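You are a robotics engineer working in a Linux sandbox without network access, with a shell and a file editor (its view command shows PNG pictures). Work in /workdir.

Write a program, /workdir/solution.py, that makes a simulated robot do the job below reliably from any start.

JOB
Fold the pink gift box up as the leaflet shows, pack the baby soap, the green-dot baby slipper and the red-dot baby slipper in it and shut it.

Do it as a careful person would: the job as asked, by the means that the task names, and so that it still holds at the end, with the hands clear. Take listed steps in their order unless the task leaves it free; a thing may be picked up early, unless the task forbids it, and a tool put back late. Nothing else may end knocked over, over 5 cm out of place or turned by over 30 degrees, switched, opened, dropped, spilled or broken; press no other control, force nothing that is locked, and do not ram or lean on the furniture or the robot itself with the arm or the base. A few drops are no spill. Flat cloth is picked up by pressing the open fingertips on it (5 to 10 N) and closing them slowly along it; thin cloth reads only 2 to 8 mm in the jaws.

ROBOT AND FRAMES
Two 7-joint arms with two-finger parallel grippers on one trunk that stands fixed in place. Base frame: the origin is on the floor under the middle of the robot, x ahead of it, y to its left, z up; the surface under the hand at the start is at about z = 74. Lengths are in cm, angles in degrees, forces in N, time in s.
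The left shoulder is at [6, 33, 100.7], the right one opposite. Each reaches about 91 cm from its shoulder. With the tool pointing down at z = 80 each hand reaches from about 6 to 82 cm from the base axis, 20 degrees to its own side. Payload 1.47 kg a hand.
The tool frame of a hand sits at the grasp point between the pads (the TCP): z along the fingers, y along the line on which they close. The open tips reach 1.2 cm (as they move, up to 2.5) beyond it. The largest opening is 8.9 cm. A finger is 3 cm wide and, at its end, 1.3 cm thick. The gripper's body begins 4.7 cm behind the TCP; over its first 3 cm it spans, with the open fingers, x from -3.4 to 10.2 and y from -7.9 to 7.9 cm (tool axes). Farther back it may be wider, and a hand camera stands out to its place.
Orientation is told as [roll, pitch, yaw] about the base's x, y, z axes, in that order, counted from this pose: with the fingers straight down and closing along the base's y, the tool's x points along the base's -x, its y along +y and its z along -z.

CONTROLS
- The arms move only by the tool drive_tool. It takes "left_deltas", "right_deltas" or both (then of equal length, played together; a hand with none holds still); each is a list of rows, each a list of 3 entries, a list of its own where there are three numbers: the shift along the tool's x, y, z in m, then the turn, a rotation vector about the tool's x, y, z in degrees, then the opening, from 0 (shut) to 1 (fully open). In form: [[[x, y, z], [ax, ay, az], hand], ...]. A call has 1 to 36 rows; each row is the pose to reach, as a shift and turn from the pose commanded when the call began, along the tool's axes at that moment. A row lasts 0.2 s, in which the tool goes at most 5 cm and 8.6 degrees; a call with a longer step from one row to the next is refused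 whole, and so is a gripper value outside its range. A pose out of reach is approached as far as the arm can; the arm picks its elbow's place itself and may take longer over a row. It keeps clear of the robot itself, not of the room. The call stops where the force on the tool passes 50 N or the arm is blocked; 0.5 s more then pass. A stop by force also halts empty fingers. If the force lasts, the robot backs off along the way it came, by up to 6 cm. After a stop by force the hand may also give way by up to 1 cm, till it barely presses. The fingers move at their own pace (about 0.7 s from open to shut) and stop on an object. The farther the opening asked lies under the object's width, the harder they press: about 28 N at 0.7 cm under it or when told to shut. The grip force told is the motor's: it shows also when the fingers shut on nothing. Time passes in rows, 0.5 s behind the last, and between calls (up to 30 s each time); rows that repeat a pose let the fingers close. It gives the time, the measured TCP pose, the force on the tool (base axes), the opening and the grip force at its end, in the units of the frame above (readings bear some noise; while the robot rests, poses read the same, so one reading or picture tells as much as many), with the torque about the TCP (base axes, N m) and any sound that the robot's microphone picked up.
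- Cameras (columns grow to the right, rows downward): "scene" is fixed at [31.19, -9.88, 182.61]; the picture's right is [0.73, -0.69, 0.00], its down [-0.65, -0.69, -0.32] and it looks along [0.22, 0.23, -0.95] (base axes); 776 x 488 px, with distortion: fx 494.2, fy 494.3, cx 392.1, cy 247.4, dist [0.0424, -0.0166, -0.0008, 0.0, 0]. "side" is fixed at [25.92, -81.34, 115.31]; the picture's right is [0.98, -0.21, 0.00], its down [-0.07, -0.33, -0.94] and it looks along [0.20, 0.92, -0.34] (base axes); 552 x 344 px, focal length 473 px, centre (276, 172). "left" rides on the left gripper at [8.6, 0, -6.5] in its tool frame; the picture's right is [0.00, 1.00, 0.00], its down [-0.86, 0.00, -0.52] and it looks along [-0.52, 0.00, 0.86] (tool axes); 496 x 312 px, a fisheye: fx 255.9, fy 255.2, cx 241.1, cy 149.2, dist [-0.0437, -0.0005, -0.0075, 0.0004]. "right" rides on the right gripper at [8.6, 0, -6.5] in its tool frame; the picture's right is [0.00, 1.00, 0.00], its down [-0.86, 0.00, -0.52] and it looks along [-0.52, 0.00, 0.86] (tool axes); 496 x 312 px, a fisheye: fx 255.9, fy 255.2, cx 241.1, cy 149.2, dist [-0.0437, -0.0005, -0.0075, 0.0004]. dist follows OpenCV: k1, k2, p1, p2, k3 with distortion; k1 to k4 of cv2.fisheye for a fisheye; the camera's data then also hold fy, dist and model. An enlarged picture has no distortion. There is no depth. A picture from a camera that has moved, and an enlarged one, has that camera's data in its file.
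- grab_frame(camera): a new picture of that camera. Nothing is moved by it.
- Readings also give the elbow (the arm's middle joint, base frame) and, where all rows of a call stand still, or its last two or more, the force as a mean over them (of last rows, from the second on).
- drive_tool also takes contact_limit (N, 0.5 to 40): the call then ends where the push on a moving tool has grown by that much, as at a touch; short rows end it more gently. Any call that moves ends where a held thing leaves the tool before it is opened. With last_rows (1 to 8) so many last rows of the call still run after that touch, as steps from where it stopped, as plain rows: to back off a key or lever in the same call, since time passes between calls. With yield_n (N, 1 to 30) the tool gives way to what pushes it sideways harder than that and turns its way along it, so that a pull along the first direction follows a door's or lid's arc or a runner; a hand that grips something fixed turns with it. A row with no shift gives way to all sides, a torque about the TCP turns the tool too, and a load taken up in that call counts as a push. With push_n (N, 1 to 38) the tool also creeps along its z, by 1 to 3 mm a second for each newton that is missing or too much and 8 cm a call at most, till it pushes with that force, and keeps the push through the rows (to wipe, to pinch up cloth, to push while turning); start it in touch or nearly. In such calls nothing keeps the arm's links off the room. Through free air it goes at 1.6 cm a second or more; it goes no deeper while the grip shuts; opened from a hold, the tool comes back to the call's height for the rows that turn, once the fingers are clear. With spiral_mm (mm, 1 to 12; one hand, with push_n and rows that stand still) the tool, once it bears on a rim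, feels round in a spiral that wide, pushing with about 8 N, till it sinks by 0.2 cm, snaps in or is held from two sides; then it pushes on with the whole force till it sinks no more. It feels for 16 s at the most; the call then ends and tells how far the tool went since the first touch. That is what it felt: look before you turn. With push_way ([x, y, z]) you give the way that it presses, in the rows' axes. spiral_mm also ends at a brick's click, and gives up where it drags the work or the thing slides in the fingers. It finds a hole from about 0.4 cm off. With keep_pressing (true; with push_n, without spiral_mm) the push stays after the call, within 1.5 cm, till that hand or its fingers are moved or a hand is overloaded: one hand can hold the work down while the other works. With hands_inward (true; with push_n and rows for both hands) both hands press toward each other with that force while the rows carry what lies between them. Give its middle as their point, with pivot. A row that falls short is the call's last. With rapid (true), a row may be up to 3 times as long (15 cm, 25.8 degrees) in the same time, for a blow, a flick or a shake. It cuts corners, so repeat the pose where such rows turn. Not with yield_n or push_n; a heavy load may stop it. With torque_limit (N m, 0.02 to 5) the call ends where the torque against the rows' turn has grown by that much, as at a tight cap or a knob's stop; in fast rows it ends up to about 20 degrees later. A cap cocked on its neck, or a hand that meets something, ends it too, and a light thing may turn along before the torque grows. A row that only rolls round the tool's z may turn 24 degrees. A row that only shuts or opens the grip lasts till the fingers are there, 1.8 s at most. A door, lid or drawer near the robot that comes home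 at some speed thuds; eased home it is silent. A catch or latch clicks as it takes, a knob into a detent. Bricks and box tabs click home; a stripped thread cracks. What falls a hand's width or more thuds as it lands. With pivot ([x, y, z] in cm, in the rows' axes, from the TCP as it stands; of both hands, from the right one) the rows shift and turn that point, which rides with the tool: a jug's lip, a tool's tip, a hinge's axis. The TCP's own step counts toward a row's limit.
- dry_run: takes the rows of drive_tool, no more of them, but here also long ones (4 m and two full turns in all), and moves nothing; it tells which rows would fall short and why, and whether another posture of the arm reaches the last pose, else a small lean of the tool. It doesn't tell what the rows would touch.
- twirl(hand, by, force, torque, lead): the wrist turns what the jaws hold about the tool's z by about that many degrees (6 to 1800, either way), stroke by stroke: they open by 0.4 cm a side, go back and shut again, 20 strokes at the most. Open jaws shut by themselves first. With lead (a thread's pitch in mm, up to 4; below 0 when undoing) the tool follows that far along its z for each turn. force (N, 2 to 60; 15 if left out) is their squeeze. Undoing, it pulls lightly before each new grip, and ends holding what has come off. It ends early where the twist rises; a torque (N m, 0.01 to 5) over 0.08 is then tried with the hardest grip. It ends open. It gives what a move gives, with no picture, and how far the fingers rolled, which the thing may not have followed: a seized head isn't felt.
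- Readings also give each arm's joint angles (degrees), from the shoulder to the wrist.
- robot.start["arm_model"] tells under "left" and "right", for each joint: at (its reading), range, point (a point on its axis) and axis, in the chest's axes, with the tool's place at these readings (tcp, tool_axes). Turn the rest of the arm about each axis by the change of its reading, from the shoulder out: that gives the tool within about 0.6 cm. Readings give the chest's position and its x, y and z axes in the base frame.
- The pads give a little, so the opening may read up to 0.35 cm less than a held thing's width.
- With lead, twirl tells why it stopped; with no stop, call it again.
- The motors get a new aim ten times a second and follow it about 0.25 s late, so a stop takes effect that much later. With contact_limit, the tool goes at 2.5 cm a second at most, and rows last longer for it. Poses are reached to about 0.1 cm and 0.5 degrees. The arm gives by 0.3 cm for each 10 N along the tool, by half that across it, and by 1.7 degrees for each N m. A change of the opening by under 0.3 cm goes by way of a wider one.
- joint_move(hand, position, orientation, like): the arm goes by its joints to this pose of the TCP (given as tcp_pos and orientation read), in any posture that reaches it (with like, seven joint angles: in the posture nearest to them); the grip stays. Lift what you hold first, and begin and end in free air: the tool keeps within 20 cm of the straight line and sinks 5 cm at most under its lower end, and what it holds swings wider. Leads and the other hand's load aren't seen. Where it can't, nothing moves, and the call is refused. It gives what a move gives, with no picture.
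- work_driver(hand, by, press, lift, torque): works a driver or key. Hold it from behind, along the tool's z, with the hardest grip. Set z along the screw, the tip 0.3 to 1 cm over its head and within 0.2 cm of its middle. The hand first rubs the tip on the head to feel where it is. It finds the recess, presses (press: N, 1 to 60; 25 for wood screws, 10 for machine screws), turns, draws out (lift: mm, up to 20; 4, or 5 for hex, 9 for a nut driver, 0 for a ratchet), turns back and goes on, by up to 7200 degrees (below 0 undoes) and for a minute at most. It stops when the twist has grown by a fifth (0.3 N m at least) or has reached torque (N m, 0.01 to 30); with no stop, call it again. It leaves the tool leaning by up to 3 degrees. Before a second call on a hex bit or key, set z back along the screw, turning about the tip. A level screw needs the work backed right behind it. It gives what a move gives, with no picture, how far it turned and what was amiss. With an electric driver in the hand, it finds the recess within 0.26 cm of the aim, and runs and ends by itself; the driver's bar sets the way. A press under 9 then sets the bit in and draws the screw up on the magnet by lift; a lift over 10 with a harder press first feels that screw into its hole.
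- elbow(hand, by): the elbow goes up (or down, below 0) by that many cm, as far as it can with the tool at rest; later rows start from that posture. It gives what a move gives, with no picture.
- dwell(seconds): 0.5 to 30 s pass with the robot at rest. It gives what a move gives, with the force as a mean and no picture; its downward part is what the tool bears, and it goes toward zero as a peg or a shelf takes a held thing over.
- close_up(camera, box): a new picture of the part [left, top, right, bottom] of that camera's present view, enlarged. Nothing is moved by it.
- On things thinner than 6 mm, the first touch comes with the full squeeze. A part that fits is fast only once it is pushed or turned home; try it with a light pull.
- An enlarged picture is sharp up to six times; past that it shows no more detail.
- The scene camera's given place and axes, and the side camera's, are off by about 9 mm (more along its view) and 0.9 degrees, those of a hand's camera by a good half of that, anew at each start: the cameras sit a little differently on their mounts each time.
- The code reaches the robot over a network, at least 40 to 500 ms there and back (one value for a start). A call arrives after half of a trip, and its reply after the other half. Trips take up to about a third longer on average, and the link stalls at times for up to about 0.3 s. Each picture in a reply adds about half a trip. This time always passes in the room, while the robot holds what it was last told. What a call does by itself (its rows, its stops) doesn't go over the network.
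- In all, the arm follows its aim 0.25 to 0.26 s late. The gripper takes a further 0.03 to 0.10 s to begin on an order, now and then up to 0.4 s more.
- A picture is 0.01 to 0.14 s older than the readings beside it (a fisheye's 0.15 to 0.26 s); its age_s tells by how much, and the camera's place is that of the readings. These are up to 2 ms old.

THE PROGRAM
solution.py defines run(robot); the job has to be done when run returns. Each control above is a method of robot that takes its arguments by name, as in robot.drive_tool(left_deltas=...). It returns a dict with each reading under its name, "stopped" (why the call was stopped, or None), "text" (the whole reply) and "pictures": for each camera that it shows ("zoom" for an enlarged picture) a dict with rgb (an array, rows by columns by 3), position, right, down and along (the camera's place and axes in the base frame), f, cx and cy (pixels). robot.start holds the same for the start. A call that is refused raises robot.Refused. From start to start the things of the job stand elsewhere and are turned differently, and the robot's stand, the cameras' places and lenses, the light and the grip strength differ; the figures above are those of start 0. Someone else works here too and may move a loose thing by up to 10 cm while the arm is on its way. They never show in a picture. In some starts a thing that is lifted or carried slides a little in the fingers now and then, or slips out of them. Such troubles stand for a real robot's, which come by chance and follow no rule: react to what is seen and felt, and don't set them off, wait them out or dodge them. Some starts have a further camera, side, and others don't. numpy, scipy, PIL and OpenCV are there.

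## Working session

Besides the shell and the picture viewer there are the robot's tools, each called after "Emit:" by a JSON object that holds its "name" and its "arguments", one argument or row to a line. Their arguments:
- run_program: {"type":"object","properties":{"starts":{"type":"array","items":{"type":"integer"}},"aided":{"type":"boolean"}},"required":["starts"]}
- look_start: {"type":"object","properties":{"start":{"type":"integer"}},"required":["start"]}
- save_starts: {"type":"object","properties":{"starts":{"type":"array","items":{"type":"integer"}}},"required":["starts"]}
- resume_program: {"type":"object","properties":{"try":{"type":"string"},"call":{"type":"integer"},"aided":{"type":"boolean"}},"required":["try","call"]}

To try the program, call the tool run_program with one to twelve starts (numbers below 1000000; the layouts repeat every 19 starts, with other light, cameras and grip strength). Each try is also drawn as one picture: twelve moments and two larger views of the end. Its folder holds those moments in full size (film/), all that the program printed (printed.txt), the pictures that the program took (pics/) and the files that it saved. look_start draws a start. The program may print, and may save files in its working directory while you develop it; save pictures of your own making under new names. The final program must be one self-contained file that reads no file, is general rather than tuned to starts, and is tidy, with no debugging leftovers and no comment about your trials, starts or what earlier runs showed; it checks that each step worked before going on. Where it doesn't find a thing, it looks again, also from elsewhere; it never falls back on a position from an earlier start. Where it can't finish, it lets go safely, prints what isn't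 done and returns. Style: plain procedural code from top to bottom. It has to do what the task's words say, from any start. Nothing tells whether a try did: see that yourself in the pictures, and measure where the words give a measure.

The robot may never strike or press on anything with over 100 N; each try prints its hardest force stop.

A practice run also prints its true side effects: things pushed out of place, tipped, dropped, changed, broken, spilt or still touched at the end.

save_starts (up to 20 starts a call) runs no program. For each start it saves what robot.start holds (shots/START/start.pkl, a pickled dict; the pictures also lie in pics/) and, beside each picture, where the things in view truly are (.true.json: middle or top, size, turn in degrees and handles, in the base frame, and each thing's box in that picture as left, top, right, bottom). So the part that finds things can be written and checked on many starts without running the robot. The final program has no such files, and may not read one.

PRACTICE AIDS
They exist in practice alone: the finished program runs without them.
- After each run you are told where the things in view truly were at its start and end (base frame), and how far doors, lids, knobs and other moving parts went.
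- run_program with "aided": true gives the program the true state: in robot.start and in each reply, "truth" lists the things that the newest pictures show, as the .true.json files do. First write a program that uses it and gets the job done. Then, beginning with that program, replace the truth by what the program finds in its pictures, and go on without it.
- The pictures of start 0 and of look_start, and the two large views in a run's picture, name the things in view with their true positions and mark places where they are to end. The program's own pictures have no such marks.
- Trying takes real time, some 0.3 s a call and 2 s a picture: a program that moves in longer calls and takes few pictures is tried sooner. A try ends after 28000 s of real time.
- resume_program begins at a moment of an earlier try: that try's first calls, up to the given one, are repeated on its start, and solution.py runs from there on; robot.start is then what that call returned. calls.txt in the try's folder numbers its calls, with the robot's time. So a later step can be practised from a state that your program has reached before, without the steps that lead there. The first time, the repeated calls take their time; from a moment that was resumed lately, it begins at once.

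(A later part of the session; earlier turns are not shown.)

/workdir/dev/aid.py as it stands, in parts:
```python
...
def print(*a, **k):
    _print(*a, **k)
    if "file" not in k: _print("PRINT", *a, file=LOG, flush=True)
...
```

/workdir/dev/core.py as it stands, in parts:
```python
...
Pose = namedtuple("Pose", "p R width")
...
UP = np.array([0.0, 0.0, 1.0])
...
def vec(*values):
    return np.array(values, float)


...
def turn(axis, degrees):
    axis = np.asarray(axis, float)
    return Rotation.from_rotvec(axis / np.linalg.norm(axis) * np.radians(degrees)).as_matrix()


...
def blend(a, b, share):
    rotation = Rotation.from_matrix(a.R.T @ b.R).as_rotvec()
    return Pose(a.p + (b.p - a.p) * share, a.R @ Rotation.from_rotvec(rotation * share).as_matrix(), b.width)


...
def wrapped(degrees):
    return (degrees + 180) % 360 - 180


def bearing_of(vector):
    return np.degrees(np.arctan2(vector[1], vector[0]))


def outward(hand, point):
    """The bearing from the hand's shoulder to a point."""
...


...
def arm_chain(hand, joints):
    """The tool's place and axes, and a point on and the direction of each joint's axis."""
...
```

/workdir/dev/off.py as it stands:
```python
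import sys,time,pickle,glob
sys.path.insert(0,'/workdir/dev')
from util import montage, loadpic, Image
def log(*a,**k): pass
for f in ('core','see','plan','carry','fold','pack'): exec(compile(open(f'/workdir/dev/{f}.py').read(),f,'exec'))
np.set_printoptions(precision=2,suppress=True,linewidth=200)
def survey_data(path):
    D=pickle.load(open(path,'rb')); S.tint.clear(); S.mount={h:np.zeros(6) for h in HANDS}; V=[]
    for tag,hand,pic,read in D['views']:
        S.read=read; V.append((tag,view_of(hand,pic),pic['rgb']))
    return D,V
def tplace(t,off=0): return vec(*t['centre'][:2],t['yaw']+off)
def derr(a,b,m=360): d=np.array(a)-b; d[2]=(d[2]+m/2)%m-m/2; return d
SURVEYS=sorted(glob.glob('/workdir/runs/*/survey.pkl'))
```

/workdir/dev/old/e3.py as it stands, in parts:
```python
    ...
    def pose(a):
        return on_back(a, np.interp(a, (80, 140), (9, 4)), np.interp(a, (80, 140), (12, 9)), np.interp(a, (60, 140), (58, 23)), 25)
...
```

View /workdir/v.png

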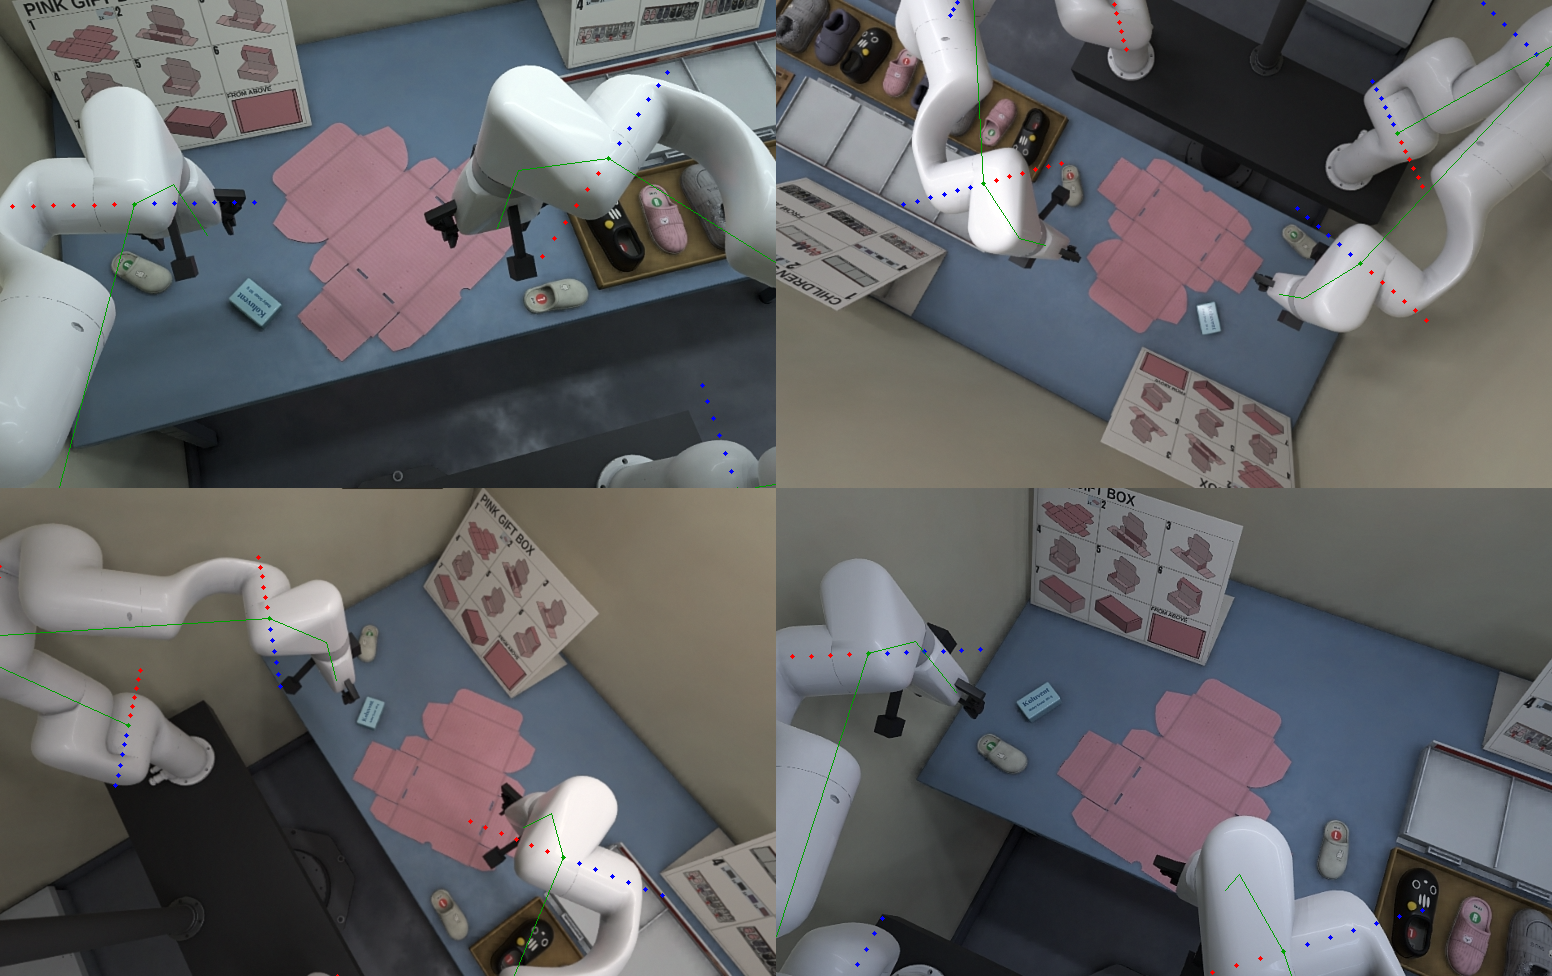

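```bash
cd /workdir/dev; cat > sim.py <<'E'
from off import *
exec(open('/workdir/dev/model.py').read())
def jac(hand,j):
    p,R,pts,d=arm_chain(hand,j); return p,R,np.r_[np.cross(d,p-pts).T,d.T]
def track(hand,j,pose,W=np.ones(7)):
    j=np.array(j,float)
    for i in range(6):
        p,R,J=jac(hand,j); e=np.r_[pose.p-p,Rotation.from_matrix(pose.R@R.T).as_rotvec()]
        J[:3]/=100; e[:3]/=100; JW=J*W
        j+=np.degrees(W*(JW.T@np.linalg.solve(JW@JW.T+1e-5*np.eye(6),e)))
        if np.linalg.norm(e)<1e-4: break
    return j
def spheres(hand,j):
    p,R,pts,d=arm_chain(hand,j); W=pts[5]; a=d[5]*(1 if hand=='left' else 1); f=d[4]*np.sign(d[4]@(pts[3]-W)); z=R[:,2]
    return [(W+8.3*a,4.2,'neck0'),(W+9*a+6*f,3.3,'neck1'),(W+5*a+13*f,3.5,'neck2'),(W+18*f,4.6,'fore'),(W+28*f,4.8,'fore2'),(W,5,'wrist'),(pts[6]-9*z,5,'w7top'),(pts[6]-2*z,4.6,'w7'),(pts[3]+3*d[3],5.5,'elbow'),(pts[3]-6*d[3],5.5,'elbow2'),
            (p+R@vec(9.2,0,-7.9),2.2,'cam'),(p+R@vec(0,5.5,-6),2.8,'knuckle'),(p+R@vec(0,-5.5,-6),2.8,'knuckle')]
def leftmost(hand,j): return max((c[1]+r,n) for c,r,n in spheres(hand,j))
if __name__=='__main__':
    S.robot=SimpleNamespace(start={'arm_model':S.model}); S.read={'chest position':[0,0,100.7]}
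    for hand,seq in (('left',[(13,10,-2,88,11,104,-153),(-17,-30,22,152,16,64,14),(-18,-17,25,159,16,45,16),(-19,-8,27,161,13,34,18),(-20,-18,28,159,17,45,15),(-29,-15,19,158,11,45,11),(-28,-22,17,155,11,54,11),(-25,-1,27,128,7,59,42),(-24,9,25,133,3,44,45),(-30,18,26,121,-7,50,18)]),
                     ('left',[(10,10,1,88,11,104,-152),(5,7,-7,121,-9,50,-102),(6,16,-9,125,-8,37,-102),(8,34,-18,97,6,58,-42)]),
                     ('right',[(27,13,2,141,17,18,128),(17,42,9,92,5,47,86),(17,29,9,67,6,84,91)])):
        for a,b in zip(seq,seq[1:]):
            pa,pb=(Pose(*arm_chain(hand,x)[:2],0) for x in (a,b)); j=a
            start,end=(outward(hand,p)+wrapped(bearing_of(R[:,0])-outward(hand,p)) for p,R,_ in (pa,pb)); un=pb._replace(R=turn(UP,start-end)@pb.R)
            for s in np.linspace(0,1,30)[1:]:
                q=blend(pa,un,s); j=track(hand,j,q._replace(R=turn(UP,(end-start)*s)@q.R))
            print(b,j.round(),np.round(leftmost(hand,b)[0],1))
E
python3 sim.py
```

```text
(-17, -30, 22, 152, 16, 64, 14) [-16. -30.  21. 152.  15.  64.  15.] 41.6
(-18, -17, 25, 159, 16, 45, 16) [-19. -17.  26. 159.  16.  45.  16.] 42.1
(-19, -8, 27, 161, 13, 34, 18) [-19.  -8.  27. 161.  13.  34.  18.] 42.1
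(-20, -18, 28, 159, 17, 45, 15) [-17. -18.  25. 159.  16.  45.  16.] 41.6
(-29, -15, 19, 158, 11, 45, 11) [-30. -15.  20. 158.  11.  45.  11.] 49.0
(-28, -22, 17, 155, 11, 54, 11) [-29. -22.  18. 155.  11.  54.  11.] 49.0
(-25, -1, 27, 128, 7, 59, 42) [-26.  -1.  28. 128.   7.  59.  42.] 44.1
(-24, 9, 25, 133, 3, 44, 45) [-25.   9.  26. 133.   3.  44.  45.] 45.6
(-30, 18, 26, 121, -7, 50, 18) [-28.  18.  24. 121.  -6.  50.  17.] 50.2
(5, 7, -7, 121, -9, 50, -102) [   5.    7.   -7.  121.   -9.   50. -102.] 46.6
(6, 16, -9, 125, -8, 37, -102) [   4.   16.   -7.  125.   -9.   37. -101.] 47.1
(8, 34, -18, 97, 6, 58, -42) [  9.  34. -19.  97.   7.  58. -42.] 50.6
(17, 42, 9, 92, 5, 47, 86) [17. 42.  9. 92.  5. 47. 86.] 0.4
(17, 29, 9, 67, 6, 84, 91) [16. 29. 10. 67.  6. 84. 91.] -0.7
```

```bash
cd /workdir/dev; ls; wc -l core.py see.py plan.py carry.py fold.py pack.py main.py; cat core.py
```

```text
aid.py
carry.py
core.py
fold.py
geo.py
lay.py
main.py
mk.py
model.py
off.py
old
pack.py
plan.py
see.py
show.py
sim.py
t10.py
t11.py
t8.py
util.py
  252 core.py
  226 see.py
  112 plan.py
  126 carry.py
  316 fold.py
  171 pack.py
   16 main.py
 1219 total
from collections import namedtuple
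from contextlib import suppress
from functools import partial
from types import SimpleNamespace

import cv2
import numpy as np
from scipy.optimize import least_squares
from scipy.spatial.transform import Rotation

Pose = namedtuple("Pose", "p R width")
HANDS = ("left", "right")
SHOULDERS = {"left": (6, 33), "right": (6, -33)}
UP = np.array([0.0, 0.0, 1.0])
DOWN = np.diag([-1.0, 1.0, -1.0])
OPEN, GRIP = 8.9, 1.8
CARD = 0.28
WALL, FLAP, LID = 6.09, 12.67, 11.96
FLOOR_X, FLOOR_Y = 10.83, 6.15
RIM = WALL + CARD / 2
S = SimpleNamespace(robot=None, read={}, aim={}, table=74.0, box=None, places={}, edge=None, room=None, clicks=0, tint={}, mount={hand: np.zeros(6) for hand in HANDS})


class Trouble(Exception):
    """A step of the job did not work."""


def vec(*values):
    return np.array(values, float)


def cs(degrees):
    return np.cos(np.radians(degrees)), np.sin(np.radians(degrees))


def turn(axis, degrees):
    axis = np.asarray(axis, float)
    return Rotation.from_rotvec(axis / np.linalg.norm(axis) * np.radians(degrees)).as_matrix()


def axes(camera, lean=0.0, toward=0.0):
    """Tool axes: fingers down, camera at a bearing, then the wrist leant toward another bearing."""
    c, s = cs(camera)
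    return turn((-cs(toward)[1], cs(toward)[0], 0), lean) @ np.array([[c, s, 0], [s, -c, 0], [0, 0, -1.0]])


def reach(width):
    """How far the fingertips stand out beyond the TCP at an opening."""
    return 1.25 + 5.5 * (np.sqrt(1 - (width / 11.15 - 0.1487) ** 2) - 0.7644)


def tip_at(point, R, width=0.0, finger=0):
    """Pose with the middle of the tips, or the inner tip edge of one finger (+1 or -1), at a point."""
    return Pose(np.asarray(point, float) - R @ vec(0, finger * width / 2, reach(width)), R, width)


TIP_SHAPE = np.array([(side * (1.1 + 0.45 * cs(a)[0]), y, 0.45 * (cs(a)[1] - 1)) for side in (-1, 1) for y in (0, 0.62)
                      for a in range(0, 91, 15)] + [(side * 0.6, 1.33, -0.8) for side in (-1, 1)])


def touching(point, normal, R, width=0.0, fingers=(-1, 1)):
    """Pose at which the fingertips just touch a face, given by a point on it and its outward normal."""
    shape = np.concatenate([TIP_SHAPE * (1, f, 1) + (0, f * width / 2, reach(width)) for f in fingers]) @ R.T
    depth = -shape @ np.asarray(normal, float)
    weight = np.exp((depth - depth.max()) / 0.2)
    spot = weight @ shape / weight.sum()
    spot -= np.asarray(normal, float) * (depth.max() + spot @ normal)
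    return Pose(np.asarray(point, float) - spot, R, width)


def shifted(pose, x=0.0, y=0.0, z=0.0):
    return Pose(pose.p + (x, y, z), pose.R, pose.width)


def mirrored(pose, side):
    """The pose as it is for side +1, or its mirror image across the box's middle for side -1."""
    return Pose(pose.p * (side, 1, 1), np.diag([side, 1, 1.0]) @ pose.R @ np.diag([1.0, side, 1]), pose.width)


def on_box(pose):
    """A pose given in the box's frame, in the base frame."""
    R = turn(UP, S.box[2])
    return Pose(vec(S.box[0], S.box[1], S.table) + R @ pose.p, R @ pose.R, pose.width)


def in_box(place):
    """A place on the table, in the box's frame."""
    return (*(turn(UP, -S.box[2])[:2, :2] @ np.subtract(place[:2], S.box[:2])), wrapped(place[2] - S.box[2]))


def note(reply):
    if "time" in reply:
        S.read = {key: value for key, value in S.read.items() if "mean force" not in key}
        S.read.update({key: value for key, value in reply.items() if key != "pictures"})
    S.clicks += str(reply.get("heard", "")).count("click")
    return reply


def measured(hand):
    R = Rotation.from_euler("xyz", S.read[hand + "_orientation"], degrees=True).as_matrix() @ DOWN
    return Pose(vec(*S.read[hand + "_tcp_pos"]), R, S.read[hand + "_width"])


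def force(hand):
    return vec(*S.read.get(hand + "_mean force", S.read[hand + "_contact_force"]))


def angle_between(a, b):
    return np.degrees(Rotation.from_matrix(a.T @ b).magnitude())


def blend(a, b, share):
    rotation = Rotation.from_matrix(a.R.T @ b.R).as_rotvec()
    return Pose(a.p + (b.p - a.p) * share, a.R @ Rotation.from_rotvec(rotation * share).as_matrix(), b.width)


def drive(ways, step=3.5, swing=7.5, rest=0, **options):
    """Lead the hands through lists of poses in the base frame, by at most step cm and swing degrees a row."""
    rows = {hand: [] for hand in ways}
    here = {hand: S.aim[hand] for hand in ways}
    for i in range(max(len(way) for way in ways.values())):
        there = {hand: way[min(i, len(way) - 1)] for hand, way in ways.items()}
        count = max(max(np.linalg.norm(there[h].p - here[h].p) / step, angle_between(here[h].R, there[h].R) / swing) for h in ways)
        count = max(1, int(np.ceil(count - 1e-6)))
        for hand in ways:
            rows[hand] += [blend(here[hand], there[hand], (k + 1) / count) for k in range(count)]
        here = there
    rows = {hand: way + way[-1:] * rest for hand, way in rows.items()}
    total = len(next(iter(rows.values())))
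    for part in np.array_split(np.arange(total), -(-total // 36)):
        deltas = {}
        for hand in ways:
            p, R, _ = S.aim[hand]
            deltas[hand + "_deltas"] = [[(R.T @ (row.p - p) / 100).tolist(), Rotation.from_matrix(R.T @ row.R).as_rotvec(degrees=True).tolist(),
                                         float(np.clip(row.width / OPEN, 0, 1))] for row in (rows[hand][i] for i in part)]
        reply = note(S.robot.drive_tool(**deltas, **options))
        short = [key for key in reply if "out of reach" in key]
        for hand in HANDS:
            if hand in ways:
                S.aim[hand] = rows[hand][part[-1]]
            if (reply["stopped"] and (hand in ways or hand in reply["stopped"])) or any(key.startswith(hand) for key in short):
                S.aim[hand] = measured(hand)._replace(width=S.aim[hand].width)
        if reply["stopped"] or short:
            return reply["stopped"] or reply[short[0]]
    return None


def move(hand, poses, **options):
    """Lead one hand through poses given in the box's frame."""
    go(hand, [on_box(pose) for pose in ([poses] if isinstance(poses, Pose) else poses)], **options)


def wrapped(degrees):
    return (degrees + 180) % 360 - 180


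def bearing_of(vector):
    return np.degrees(np.arctan2(vector[1], vector[0]))


def outward(hand, point):
    """The bearing from the hand's shoulder to a point."""
    return bearing_of(np.asarray(point)[:2] - SHOULDERS[hand])


def glide(hand, pose, **options):
    """Go straight to a pose in the base frame, turning the way round that the wrist allows."""
    here = S.aim[hand]
    start, end = (outward(hand, p) + wrapped(bearing_of(R[:, 0]) - outward(hand, p)) for p, R, _ in (here, pose))
    unturned = pose._replace(R=turn(UP, start - end) @ pose.R)
    way = [blend(here, unturned, share) for share in np.linspace(0, 1, 2 + int(abs(end - start) / 60))[1:]]
    go(hand, [row._replace(R=turn(UP, (end - start) * (i + 1) / len(way)) @ row.R) for i, row in enumerate(way)], **options)


def arm_chain(hand, joints):
    """The tool's place and axes, and a point on and the direction of each joint's axis."""
    model = S.robot.start["arm_model"][hand]
    R, t, points, directions = np.eye(3), vec(*S.read["chest position"]), [], []
    for axis, point, change in zip(model["axis"], model["point"], np.asarray(joints) - model["at"]):
        points.append(R @ point + t)
        directions.append(R @ axis)
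        step = turn(axis, change)
        R, t = R @ step, t + R @ (point - step @ point)
    return R @ model["tcp"] + t, R @ np.array(model["tool_axes"]).T, np.array(points), np.array(directions)


def posture(hand, pose):
    """Joint angles that reach a pose with the elbow up."""
    side = 1 if hand == "right" else -1
    wrist = pose.p - 22 * pose.R[:, 2] - vec(*SHOULDERS[hand], 0)
    limits = vec(170, 112, 170, 178, 170, 172, 170)
    found = []
    for roll in (0, 110, -110):
        joints = vec(side * np.degrees(np.arctan2(wrist[1], wrist[0])), 0, 0, 90, 0, 80, roll)
        for i in range(50):
            p, R, points, directions = arm_chain(hand, joints)
            error = np.r_[pose.p - p, 20 * Rotation.from_matrix(pose.R @ R.T).as_rotvec()]
            J = np.r_[np.cross(directions, p - points).T, 20 * directions.T]
            change = np.degrees(J.T @ np.linalg.solve(J @ J.T + 0.5 * np.eye(6), error))
            if i < 42:
                free = np.linalg.svd(J)[2][-1]
                change -= 0.3 * free * (free @ (vec(0, 0, 1, 0, 0.15, 0, 0) * joints))
            joints = np.clip(joints + change * min(1, 15 / (np.abs(change).max() + 1e-9)), -limits, limits)
        found.append((100 * np.linalg.norm(error) + np.abs(joints) @ (0, 0, 1, 0, 0.2, 0, 0.1), joints))
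    return min(found, key=lambda entry: entry[0])[1]


def hand_of(side):
    return "right" if side > 0 else "left"


def rise(hand, height, width):
    """Set the fingers, then go straight up till the TCP is at least so high above the table."""
    here = S.aim[hand]._replace(width=width)
    go(hand, [here] * 3 + [shifted(here, z=max(0, S.table + height - here.p[2]))])


def wait(seconds):
    note(S.robot.dwell(seconds=seconds))


def swing_to(hand, pose):
    """Go by the joints to a pose in the base frame, with the elbow up."""
    angles = Rotation.from_matrix(pose.R @ DOWN.T).as_euler("xyz", degrees=True)
    reply = note(S.robot.joint_move(hand=hand, position=pose.p.tolist(), orientation=angles.tolist(), like=posture(hand, pose).tolist()))
    S.aim[hand] = (measured(hand) if reply["stopped"] else pose)._replace(width=S.aim[hand].width)
    if reply["stopped"]:
        raise Trouble(f"the {hand} arm was stopped: {reply['stopped']}")


def go(hand, poses, **options):
    """Lead one hand through poses given in the base frame."""
    stopped = drive({hand: poses}, **options)
    if stopped:
        raise Trouble(f"the {hand} hand was stopped: {stopped}")


def bear_down(hand, newtons, first, until=lambda: False):
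    """Press straight down from where the hand touches, without pulling sideways."""
    target = shifted(S.aim[hand], z=-first)
    for _ in range(9):
        go(hand, [target], step=0.3, rest=2)
        push = force(hand)
        if abs(push[2] - newtons) < 2.5 or until():
            return
        target = shifted(target, push[0] / 18, push[1] / 18, np.clip((push[2] - newtons) / 20, -0.5, 0.5))


def press(hand, pose, newtons):
    """Come down on the card at a touching pose in the base frame and press on it."""
    go(hand, [shifted(pose, z=1.0), shifted(pose, z=0.2)], step=1.5)
    bear_down(hand, newtons, 0.2 + newtons / 30)
```

```bash
cd /workdir/dev; cat see.py plan.py
```

```text
View = namedtuple("View", "hand tint clear position axes focal centre dist")
CELL = 0.5
CLOSE_SPANS = (30, 20, 12, 8, 6)
GRID = np.stack(np.meshgrid(np.arange(0, 100, CELL), np.arange(-65, 70, CELL), indexing="ij"), -1)

# Log ratios red/green and blue/green, less those of the table, and how far off they may be.
COLOURS = {"table": (0, 0, 0.16, 0.12), "pink": (0.47, -0.08, 0.42, 0.42), "cream": (0.16, -0.21, 0.26, 0.26), "soap": (-0.04, -0.115, 0.24, 0.12),
           "red": (0.95, -0.21, 0.55, 0.55), "green": (-0.35, -0.52, 0.55, 0.55)}


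def ring(corners, z=0.0):
    """Points along a closed outline, about half a centimetre apart."""
    corners = np.array(corners, float)
    edges = [np.linspace(a, b, 2 + int(np.linalg.norm(b - a) / 0.5))[:-1] for a, b in zip(corners, np.roll(corners, -1, 0))]
    points = np.concatenate(edges)
    return np.c_[points, np.full(len(points), z)]


def both_halves(half):
    return list(half) + [(-x, y) for x, y in half[::-1]]


BLANK = [ring(both_halves([(10.5, -12.24), (13.6, -11.8), (16, -10.4), (16, -6.6), (16.92, -6.28), (17.2, -5.85), (23.5, -5.55), (23.5, 5.55), (17.2, 5.85),
                           (16.92, 6.28), (16, 6.6), (16, 10.4), (13.6, 11.8), (10.5, 12.3), (12, 13.4), (13.1, 14.5), (14.1, 16), (14.9, 17.5), (14.9, 21.7),
                           (9.7, 23.5), (9.25, 24.2), (9.25, 27.6), (8.6, 29.0), (7.1, 29.66)]), CARD)]
BOX = [ring(both_halves([(10.97, -6.3), (10.97, 6.3)]), z) for z in (0.1, 2, 4, RIM + 0.2)]
SOLE = both_halves([(1.0, -5.35), (1.8, -4.7), (2.35, -3.7), (2.5, -2.5), (2.42, -1), (2.25, 1), (2.15, 3.5), (1.8, 4.6), (1.0, 5.4)])
SLIPPER = [ring(SOLE, 0.4), ring(SOLE, 1.4), ring(both_halves([(1.2, -4), (1.8, -2.5), (1.8, 0.8)]), 2.4), ring(both_halves([(0.7, -1.5), (0.8, 0.8)]), 3.1)]
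DOT = [ring([vec(*cs(angle)) + (0, 2.65) for angle in range(0, 360, 45)])]
BAR = [ring(both_halves([(2.5, -3.9), (2.5, 3.9)]), z) for z in (0.1, 1.2, 2.4)]
Item = namedtuple("Item", "name faces colour dot spot")
ITEMS = (Item("baby soap", BAR, "soap", None, (0, 0.3, 0.1)),
         Item("green-dot baby slipper", SLIPPER, "cream", "green", (-5.6, 0.4, 1.65)),
         Item("red-dot baby slipper", SLIPPER, "cream", "red", (5.6, 0.4, 1.65)))


def placed(points, place):
    """Points of a thing in the base frame. Its place is x, y, its heading and, if it is lifted, its height above the table."""
    return points @ turn(UP, place[2]).T + (place[0], place[1], S.table + sum(place[3:]))


def project(view, points, mount=None):
    """Where points in the base frame show in a fisheye picture."""
    mount = S.mount[view.hand] if mount is None else mount
    local = ((points - view.position) @ view.axes - mount[:3]) @ Rotation.from_rotvec(mount[3:], degrees=True).as_matrix()
    radius = np.hypot(local[..., 0], local[..., 1]) + 1e-9
    angle = np.arctan2(radius, local[..., 2])
    bent = angle * np.polyval([*view.dist[::-1], 1], np.minimum(angle, 1.3) ** 2)
    return local[..., :2] * (bent / radius)[..., None] * view.focal + view.centre


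def sample(image, pixels):
    pixels = np.asarray(pixels, np.float32).reshape(len(pixels), -1, 2)
    return cv2.remap(image.astype(np.float32), pixels, None, cv2.INTER_LINEAR)


def shadow(shape, outlines):
    """The pixels that lie within any of some outlines."""
    mask = np.zeros(shape[:2], np.uint8)
    for outline in outlines:
        cv2.fillPoly(mask, [np.round(outline * 16).astype(np.int32)], 1, shift=4)
    return mask


def view_of(hand, picture):
    """A hand camera's picture as colours relative to the table's, with the fingers and the dark corners masked."""
    logs = np.log(cv2.GaussianBlur(picture["rgb"].astype(np.float32), (0, 0), 0.8) + 4)
    tint = np.dstack([logs[..., 0] - logs[..., 1], logs[..., 2] - logs[..., 1], logs[..., 1]])
    if hand not in S.tint:
        smooth = cv2.blur(tint, (5, 5))[tint[..., 2] > 3.6]
        blueness = smooth[:, 1] - smooth[:, 0]
        S.tint[hand] = np.median(smooth[blueness > np.percentile(blueness, 93) - 0.12], axis=0)
    view = View(hand, tint - S.tint[hand], None, vec(*picture["position"]), np.array([picture[key] for key in ("right", "down", "along")]).T,
                vec(picture["f"], picture["fy"]), vec(picture["cx"], picture["cy"]) - 0.5, vec(*picture["dist"]))
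    p, R, width = measured(hand)
    finger = np.array([(x, width / 2 + y, z) for x in (-1.8, 1.8) for y, z in
                       ((-0.2, reach(width) + 0.25), (1.5, reach(width) + 0.25), (-0.2, -2), (4.2, -3), (-0.9, -5), (5, -5))])
    hulls = [cv2.convexHull(project(view, finger * (1, side, 1) @ R.T + p).astype(np.float32))[:, 0] for side in (-1, 1)]
    rows, columns = np.indices(tint.shape[:2])
    clear = (shadow(tint.shape, hulls) == 0) & (rows < 0.93 * len(tint)) & (np.hypot(columns - view.centre[0], rows - view.centre[1]) < 0.97 * view.focal[0])
    return view._replace(clear=clear)


def look(hand):
    wait(0.5)
    return view_of(hand, note(S.robot.grab_frame(camera=hand))["pictures"][hand])


def likeness(view, colour):
    """For each pixel, from 0 to 1, how much it has a colour."""
    off = np.linalg.norm((view.tint[..., :2] - COLOURS[colour][:2]) / COLOURS[colour][2:], axis=-1)
    return np.clip(1 - off, 0, 1) * (view.tint[..., 2] > -1.3)


def edges_seen(view, image, faces, place, span):
    """Points on a thing's silhouette, with the normal there and the place across it at which its colour ends."""
    outlines = [project(view, placed(face, place)) for face in faces]
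    normals = []
    for outline in outlines:
        along = np.roll(outline, -1, 0) - np.roll(outline, 1, 0)
        sense = np.sign(cv2.contourArea(outline.astype(np.float32), True))
        normals.append(sense * along[:, ::-1] * (1, -1) / (np.linalg.norm(along, axis=1, keepdims=True) + 1e-9))
    points, pixels, normals = np.concatenate(faces), np.concatenate(outlines), np.concatenate(normals)
    steps = np.arange(-span - 3, span + 3.1, 0.5)
    lines = pixels[:, None] + steps[:, None] * normals[:, None]
    outside = sample(shadow(image.shape, outlines), lines)[:, (steps > 1.2) & (steps < 4.2)].max(1) < 0.3
    keep = outside & (sample(view.clear, lines).min(1) > 0.99)
    if not keep.any():
        return np.zeros((0, 3)), np.zeros((0, 2)), np.zeros(0), 0
    profile = np.clip(2 * sample(image, lines[keep]) - 0.5, 0, 1)
    windows = np.lib.stride_tricks.sliding_window_view(profile, 13, axis=1)
    drop = windows[..., :6].mean(-1) - windows[..., 7:].mean(-1)
    best = (drop - 0.1 * np.abs(steps[6:-6]) / span).argmax(1)
    found = drop[np.arange(len(best)), best] > 0.45
    across = (pixels * normals).sum(1)[keep] + steps[6:-6][best]
    return points[keep][found], normals[keep][found], across[found], keep.sum()


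def fit(views, faces, colour, place, spans=(12, 8, 6, 3, 3), calibrate=False):
    """Move a thing till its silhouette lies on the edges in the pictures. Gives its place and the share of edge that matches."""
    images, n = [likeness(view, colour) for view in views], len(place)
    values = np.r_[place, S.mount["left"], S.mount["right"]] if calibrate else vec(*place)
    for span in spans:
        edges = [edges_seen(view, image, faces, values[:n], span) for view, image in zip(views, images)]
        if sum(len(edge[0]) for edge in edges) < 15:
            return tuple(place), 0.0

        def misses(values):
            mounts = dict(zip(HANDS, values[n:].reshape(-1, 6)))
            return np.concatenate([(project(view, placed(points, values[:n]), mounts.get(view.hand)) * normals).sum(1) - across
                                   for view, (points, normals, across, _) in zip(views, edges)])

        values = least_squares(lambda values: np.r_[misses(values), values[n:], 0.05 * (values[:n] - place)], values, loss="cauchy", f_scale=span / 4).x
        S.mount.update(zip(HANDS, values[n:].reshape(-1, 6)))
    return tuple(values[:n]), (np.abs(misses(values)) < 0.7 * spans[-1]).sum() / sum(edge[3] for edge in edges)


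def chart(views, height):
    """Maps of the table's area at a height: how much each cell has each colour, by the cameras that see it most steeply."""
    points = np.dstack([GRID, np.full(GRID.shape[:2], S.table + height)])
    maps, total = dict.fromkeys(COLOURS, 0.0), 1e-3
    for view in views:
        pixels, ray = project(view, points), view.position - points
        weight = (sample(view.clear, pixels) > 0.99) * (ray[..., 2] / np.linalg.norm(ray, axis=-1)) ** 8
        total = total + weight
        for colour in COLOURS:
            maps[colour] = maps[colour] + weight * np.clip(2 * sample(likeness(view, colour), pixels) - 0.5, 0, 1)
    return {colour: (values / total).astype(np.float32) for colour, values in maps.items()}


def stamp(faces, heading, margin=0.0, size=81):
    """The cells that a thing covers, round its own origin."""
    outlines = [(face @ turn(UP, heading).T)[:, 1::-1] / CELL + size // 2 for face in faces]
    return grown(shadow((size, size), outlines), margin)


def grown(mask, margin):
    return cv2.distanceTransform((mask == 0).astype(np.uint8), cv2.DIST_L2, 5) * CELL <= margin


def cover(image, cells):
    """For each place on the map, the mean of a map over a stamp that is set down there."""
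    return cv2.filter2D(image.astype(np.float32), -1, cells.astype(np.float32) / cells.sum(), borderType=cv2.BORDER_CONSTANT)


def best_place(score, headings):
    """The place with the highest score, and that score, from a function that gives a map for each heading."""
    found = []
    for heading in headings:
        values = score(heading)
        found.append((values.max(), (*GRID[np.unravel_index(values.argmax(), values.shape)], heading)))
    return max(found)[::-1]


def search_blank(views):
    pink = chart(views, CARD)["pink"]

    def score(heading):
        body = stamp(BLANK, heading, 0, 141)
        return cover(pink, body) - cover(pink, grown(body, 3) & ~body)

    return best_place(score, range(-180, 180, 5))[0]


def search_box(views):
    """The best match for the folded box, with bare table in front of it and at its sides."""
    maps, apron = chart(views, RIM / 2), [ring(both_halves([(17, -11), (17, 3)]))]
    return best_place(lambda heading: cover(maps["pink"], stamp(BOX, heading)) * cover(maps["table"], stamp(apron, heading) & ~stamp(BOX, heading, 1.5)),
                      S.box[2] + np.arange(-45, 46, 5))[0]


def search_item(views, item):
    """The best match for an item's colour and shape, with its dot in the heel and with table or card around it."""
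    maps = chart(views, 1.2 if item.dot else 2.0)
    ground = np.minimum(maps["table"] + maps["pink"], 1)

    def score(heading):
        body, dot = stamp(item.faces, heading), stamp(DOT, heading)
        match = cover(maps[item.colour], body & ~dot) * cover(ground, stamp(item.faces, heading, 2) & ~stamp(item.faces, heading, 0.8)) ** 2
        return match * np.minimum(4 * cover(maps[item.dot], dot), 1) if item.dot else match

    return best_place(score, range(-180, 180, 10))


def find_item(views, item):
    """Note where an item lies, if the pictures show it clearly."""
    place, score = search_item(views, item)
    place, match = fit(views, item.faces, item.colour, place)
    if score > 0.33 and match > 0.55:
        S.places[item.name] = place
    return score > 0.33 and match > 0.55


def colour_share(view, faces, colour, place):
    """How much of a thing's silhouette has its colour."""
    inside = shadow(view.clear.shape, [project(view, placed(face, place)) for face in faces]) & view.clear
    return (likeness(view, colour)[inside > 0] > 0.35).sum() / max(inside.sum(), 200)


def bare_table(views):
    """The cells in which some picture shows the table itself."""
    points = np.dstack([GRID, np.full(GRID.shape[:2], S.table)])
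    seen = [sample(cv2.blur(likeness(view, "table"), (3, 3)) * view.clear, project(view, points)) > 0.5 for view in views]
    return np.any(seen, axis=0)


LOOKOUTS = ((55, 23, 48, 20), (48, 14, 44, 90), (42, 18, 42, 165))
HAND_ROOM = [ring([(-25, -15), (25, -15), (30, -8), (30, 8), (25, 15), (25, 22), (19, 22), (14, 17), (-14, 17), (-25, 15), (-30, 8), (-30, -8)])]
ARM_ROOM = [ring(both_halves([(42, -8), (42, 8)]))]
FINGER_ROOM = [ring(both_halves([(5.2, -2), (5.2, 2)]))]


def overviews():
    """Pictures of the table from above, again and again from one more pair of places."""
    views = []
    for hand in HANDS:
        rise(hand, 30, OPEN)
    for x, y, height, bearing in LOOKOUTS * 2:
        for side in (1, -1):
            R = axes(side * bearing, 25, side * bearing + 180)
            swing_to(hand_of(side), Pose(vec(x, -side * y, S.table + height) - R @ vec(8.6, 0, -6.5), R, OPEN))
        views = views[-4:] + [look(hand) for hand in HANDS]
        yield views


def survey(first=False):
    """Find the blank and the items. The first survey also calibrates the cameras and maps the table."""
    for views in overviews():
        if first and len(views) < 2 * len(LOOKOUTS):
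            continue
        S.box, match = fit(views, BLANK, "pink", search_blank(views), calibrate=first)
        if match > 0.75 and all(find_item(views, item) for item in ITEMS):
            return map_table(views) if first else None
    raise Trouble("the blank, the soap and the two slippers were not all found")


def footprint(faces, place):
    return shadow(GRID.shape, [(placed(face, place)[:, 1::-1] - GRID[0, 0, ::-1]) / CELL for face in faces]) > 0


def item_cells(items):
    return np.any([footprint(item.faces, S.places[item.name]) for item in items], axis=0)


def gaps(taken):
    """For each cell, how far it is from the cells that are taken; among them it is below zero."""
    outside, inside = (cv2.distanceTransform(mask.astype(np.uint8), cv2.DIST_L2, 5) for mask in (~taken, taken))
    return (outside - inside) * CELL


def map_table(views):
    """Note the table's front edge and how far each cell is from the things that are to stay where they are."""
    bare = grown(gaps(~bare_table(views)) > 1, 1)
    S.edge = CELL * np.percentile(bare.argmax(0)[bare.any(0)], 25)
    free = bare | grown(footprint(BLANK, S.box), 0.5) | grown(item_cells(ITEMS), 1.5) | (GRID[..., 0] < S.edge + 1)
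    S.room = gaps(~grown(free, 1.5) | (GRID[..., 0] < 14)) - 1.5


def least_gap(distances, faces, heading):
    """For each place on the map, the least of a map of distances under a thing that is set down there."""
    return cv2.erode(distances, stamp(faces, heading, 0, 181).astype(np.uint8))


def away_from(place):
    return np.linalg.norm(GRID - place[:2], axis=-1)


def cheapest(cost):
    return GRID[np.unravel_index(cost.argmin(), cost.shape)]


def crowding(faces, heading):
    """The cost of each place for a thing: high near what has to stay, lower near the items, which can be moved."""
    return 3 * np.maximum(3 - least_gap(S.room, faces, heading), 0) + np.clip(2.5 - least_gap(gaps(item_cells(ITEMS)), faces, heading), 0, 2.5)


def plan_station():
    """The place where the box is folded and packed, with room for the hands and the arms."""
    x = GRID[..., 0]
    cost = crowding(HAND_ROOM, -90) + np.maximum(-least_gap(S.room, ARM_ROOM, -90), 0) + 0.3 * away_from((48, 4))
    return (*cheapest(cost + 100 * ((x < S.edge + 10) | (x < 45))), -90)


def plan_outset(station):
    """The place where the flat blank lies for its first fold."""
    cost = crowding(BLANK, -90) + 0.3 * away_from((42, station[1]))
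    return (*cheapest(cost + 100 * (GRID[..., 0] < max(S.edge + 8.5, 35))), -90)


def plan_way(goal):
    """Places for the blank, in short steps from where it lies to a goal, that keep it clear of things and on the table."""
    swing = wrapped(goal[2] - S.box[2])
    headings = S.box[2] + swing * np.r_[np.zeros(8), np.linspace(0, 1, 2 + int(abs(swing) / 5)), np.ones(8)]
    costs = {heading: crowding(BLANK, heading) + 0.15 * np.maximum(S.edge - least_gap(GRID[..., 0], BLANK, heading), 0) for heading in set(headings)}
    totals = [100 * away_from(S.box)]
    for heading, point in zip(headings, np.linspace(S.box[:2], goal[:2], len(headings))):
        totals.append(cv2.erode(totals[-1], np.ones((5, 5), np.uint8)) + costs[heading] + 0.04 * away_from(point))
    way = [(*goal[:2], headings[-1])]
    for heading, total in zip(headings[::-1], totals[:0:-1]):
        way.append((*cheapest(total + 1e4 * (away_from(way[-1]) > 1.5)), heading))
    return np.array([S.box] + way[::-1])


def plan_parking(item, hand, needed):
    """A place on the table for an item, outside the cells that are needed, where the hand can set it down and take it up again."""
    others = gaps(item_cells([other for other in ITEMS if other is not item]))
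    spare = np.minimum(gaps(needed), GRID[..., 0] - S.edge).astype(np.float32)
    stretch = away_from(SHOULDERS[hand])
    cost = 0.04 * away_from(S.places[item.name]) + np.maximum(stretch - 66, 0) + np.maximum(28 - stretch, 0)

    def score(heading):
        fixed, loose = (least_gap(distances, item.faces + FINGER_ROOM, heading) for distances in (S.room, others))
        return -(cost + 3 * np.maximum(3 - least_gap(spare, item.faces, heading), 0) + 3 * np.maximum(1.5 - np.minimum(fixed, loose - 1.5), 0)
                 + 0.4 * np.maximum(7 - fixed, 0))

    return best_place(score, range(0, 180, 30))[0]
```

```bash
cd /workdir/dev; cat carry.py main.py
```

```text
def around(place, height, camera, opening):
    """Fingers on both sides of an item whose underside is at a height above the table."""
    return tip_at((place[0], place[1], S.table + height + 1.1), axes(camera, 8, camera), 5.0)._replace(width=opening)


def holds_item(hand):
    return S.aim[hand].width == GRIP and S.read[hand + "_width"] > GRIP + 0.8


def camera_bearing(hand, place):
    """Of the two ways to grip an item across, the one that suits the wrist and keeps the camera off the wall."""
    def cost(camera):
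        room = S.room.flat[away_from(place[:2] + 11 * vec(*cs(camera))).argmin()]
        return max(abs(wrapped(camera - outward(hand, place))) - 125, 0) ** 2 / 200 + np.clip(3 - room, 0, 5)

    return min((place[2] + 90, place[2] - 90), key=cost)


def pick(hand, item, height):
    """Come down on an item, looking at it twice on the way, and lift it. Gives the bearing of the hand's camera."""
    place = S.places[item.name]
    glide(hand, around(place, 13, camera_bearing(hand, place), OPEN))
    if not find_item([look(hand)], item):
        raise Trouble(f"the {item.name} is not where it was")
    place = S.places[item.name]
    camera = camera_bearing(hand, place)
    glide(hand, around(place, 13, camera, OPEN))
    go(hand, [around(place, 4.5, camera, OPEN)])
    place, match = fit([look(hand)], item.faces, item.colour, place, CLOSE_SPANS)
    if match < 0.5:
        raise Trouble(f"the {item.name} is not under the hand")
    camera += wrapped(2 * (place[2] + 90 - camera)) / 2
    go(hand, [around(place, 3.5, camera, 7.4)], rest=1)
    go(hand, [around(place, 0, camera, 7.4)], contact_limit=6)
    go(hand, [around(place, 0, camera, opening) for opening in (6, 5.3, 4.6, GRIP)], rest=3)
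    go(hand, [around(place, z, camera, GRIP) for z in (1, height)], step=2)
    if not holds_item(hand):
        raise Trouble(f"the {item.name} is not between the fingers")
    return camera


def release(hand, height):
    rise(hand, height, min(S.read[hand + "_width"] + 1.0, OPEN))


def set_down(hand, item, place, height):
    """Carry an item at a height to a place on the table and let go of it there."""
    camera = camera_bearing(hand, place)
    glide(hand, around(place, height, camera, GRIP))
    drive({hand: [around(place, 0, camera, GRIP)]}, contact_limit=4)
    release(hand, 12)
    S.places[item.name] = place


def park(item, needed):
    """Move an item out of the way."""
    hand = min(HANDS, key=lambda hand: np.hypot(*np.subtract(S.places[item.name][:2], SHOULDERS[hand])))
    place = plan_parking(item, hand, needed)
    pick(hand, item, 4.5)
    set_down(hand, item, place, 4.5)


def on_blank(place, bearing):
    """Shut fingers on the flat blank, at a bearing from its middle."""
    return touching(placed(vec(0, 5.5, CARD), place) + 11 * vec(*cs(bearing), 0), UP, axes(bearing, 10, bearing))


def blank_is_there(hands):
    """Look again from close by, and note where exactly the blank lies."""
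    place, match = fit([look(hand) for hand in hands], BLANK, "pink", S.box)
    x, y, heading = in_box(place)
    S.box = place
    return match > 0.55 and np.hypot(x, y) < 1.5 and abs(heading) < 5


def slide_blank(way):
    """Press the blank with both hands and slide it along a way, as far as it turns by 50 degrees."""
    swing = way[-1, 2] - way[0, 2]
    way = way[np.abs(way[:, 2] - way[0, 2]) <= abs(swing) / np.ceil(abs(swing) / 50 + 1e-6) + 2.6]
    middle = (way[0, 2] + way[-1, 2]) / 2
    ways = {hand: [on_blank(place, bearing + place[2] - middle) for place in way] for hand, bearing in zip(HANDS, (90, -90))}
    for hand in HANDS:
        swing_to(hand, shifted(ways[hand][0], z=20))
    drive({hand: [shifted(ways[hand][0], z=7)] for hand in HANDS})
    if not blank_is_there(HANDS):
        return
    for hand in HANDS:
        press(hand, ways[hand][0], 10)
    stopped = drive({hand: [shifted(pose, *(S.aim[hand].p - ways[hand][0].p)) for pose in ways[hand]] for hand in HANDS}, step=1.2, swing=4, rest=1)
    drive({hand: [shifted(S.aim[hand], z=z) for z in (1, 10)] for hand in HANDS})
    if stopped:
        raise Trouble(f"the blank could not be slid: {stopped}")


def lay_out(station):
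    """Clear the items from where the box is worked on, and slide the blank to where it can be folded."""
    for _ in range(12):
        outset = plan_outset(station)
        x, y, heading = in_box(outset)
        ready = abs(x) < 4 and -3 < y < 1.5 and abs(heading) < 7
        way = np.array([S.box]) if ready else plan_way(outset)
        swept = np.any([footprint(BLANK, place) for place in way], axis=0)
        needed = gaps(swept & ~grown(footprint(BLANK, S.box), 0.5) | footprint(HAND_ROOM, station))
        in_the_way = [item for item in ITEMS if needed[item_cells([item])].min() < 0.9]
        if ready and not in_the_way:
            return
        try:
            for item in in_the_way:
                park(item, swept | footprint(HAND_ROOM, station))
            if not in_the_way:
                slide_blank(way)
        except Trouble as trouble:
            print(f"Trying again, as {trouble}.")
            let_go()
        survey()
    raise Trouble("the blank could not be laid out for folding")


def let_go():
    """Lower whatever item is held till it rests, open the fingers and draw the hands up."""
    for hand in HANDS:
        if holds_item(hand):
            drive({hand: [shifted(S.aim[hand], z=S.table + 3.4 - S.aim[hand].p[2])]}, contact_limit=4)
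        release(hand, 15)


def run(robot):
    S.robot = robot
    note(robot.start)
    S.aim = {hand: measured(hand)._replace(width=OPEN) for hand in HANDS}
    steps = [("fold the box", fold_box)] + [(f"pack the {item.name}", partial(pack, item)) for item in ITEMS] + [("shut the box", shut_box)]
    for done, (_, step) in enumerate(steps):
        try:
            step()
        except (Trouble, robot.Refused) as trouble:
            print(f"Stopped, as {trouble}. Not done: {'; '.join(name for name, _ in steps[done:])}.")
            with suppress(Trouble, robot.Refused):
                let_go()
            return
    print("The box is folded, packed and shut.")
```

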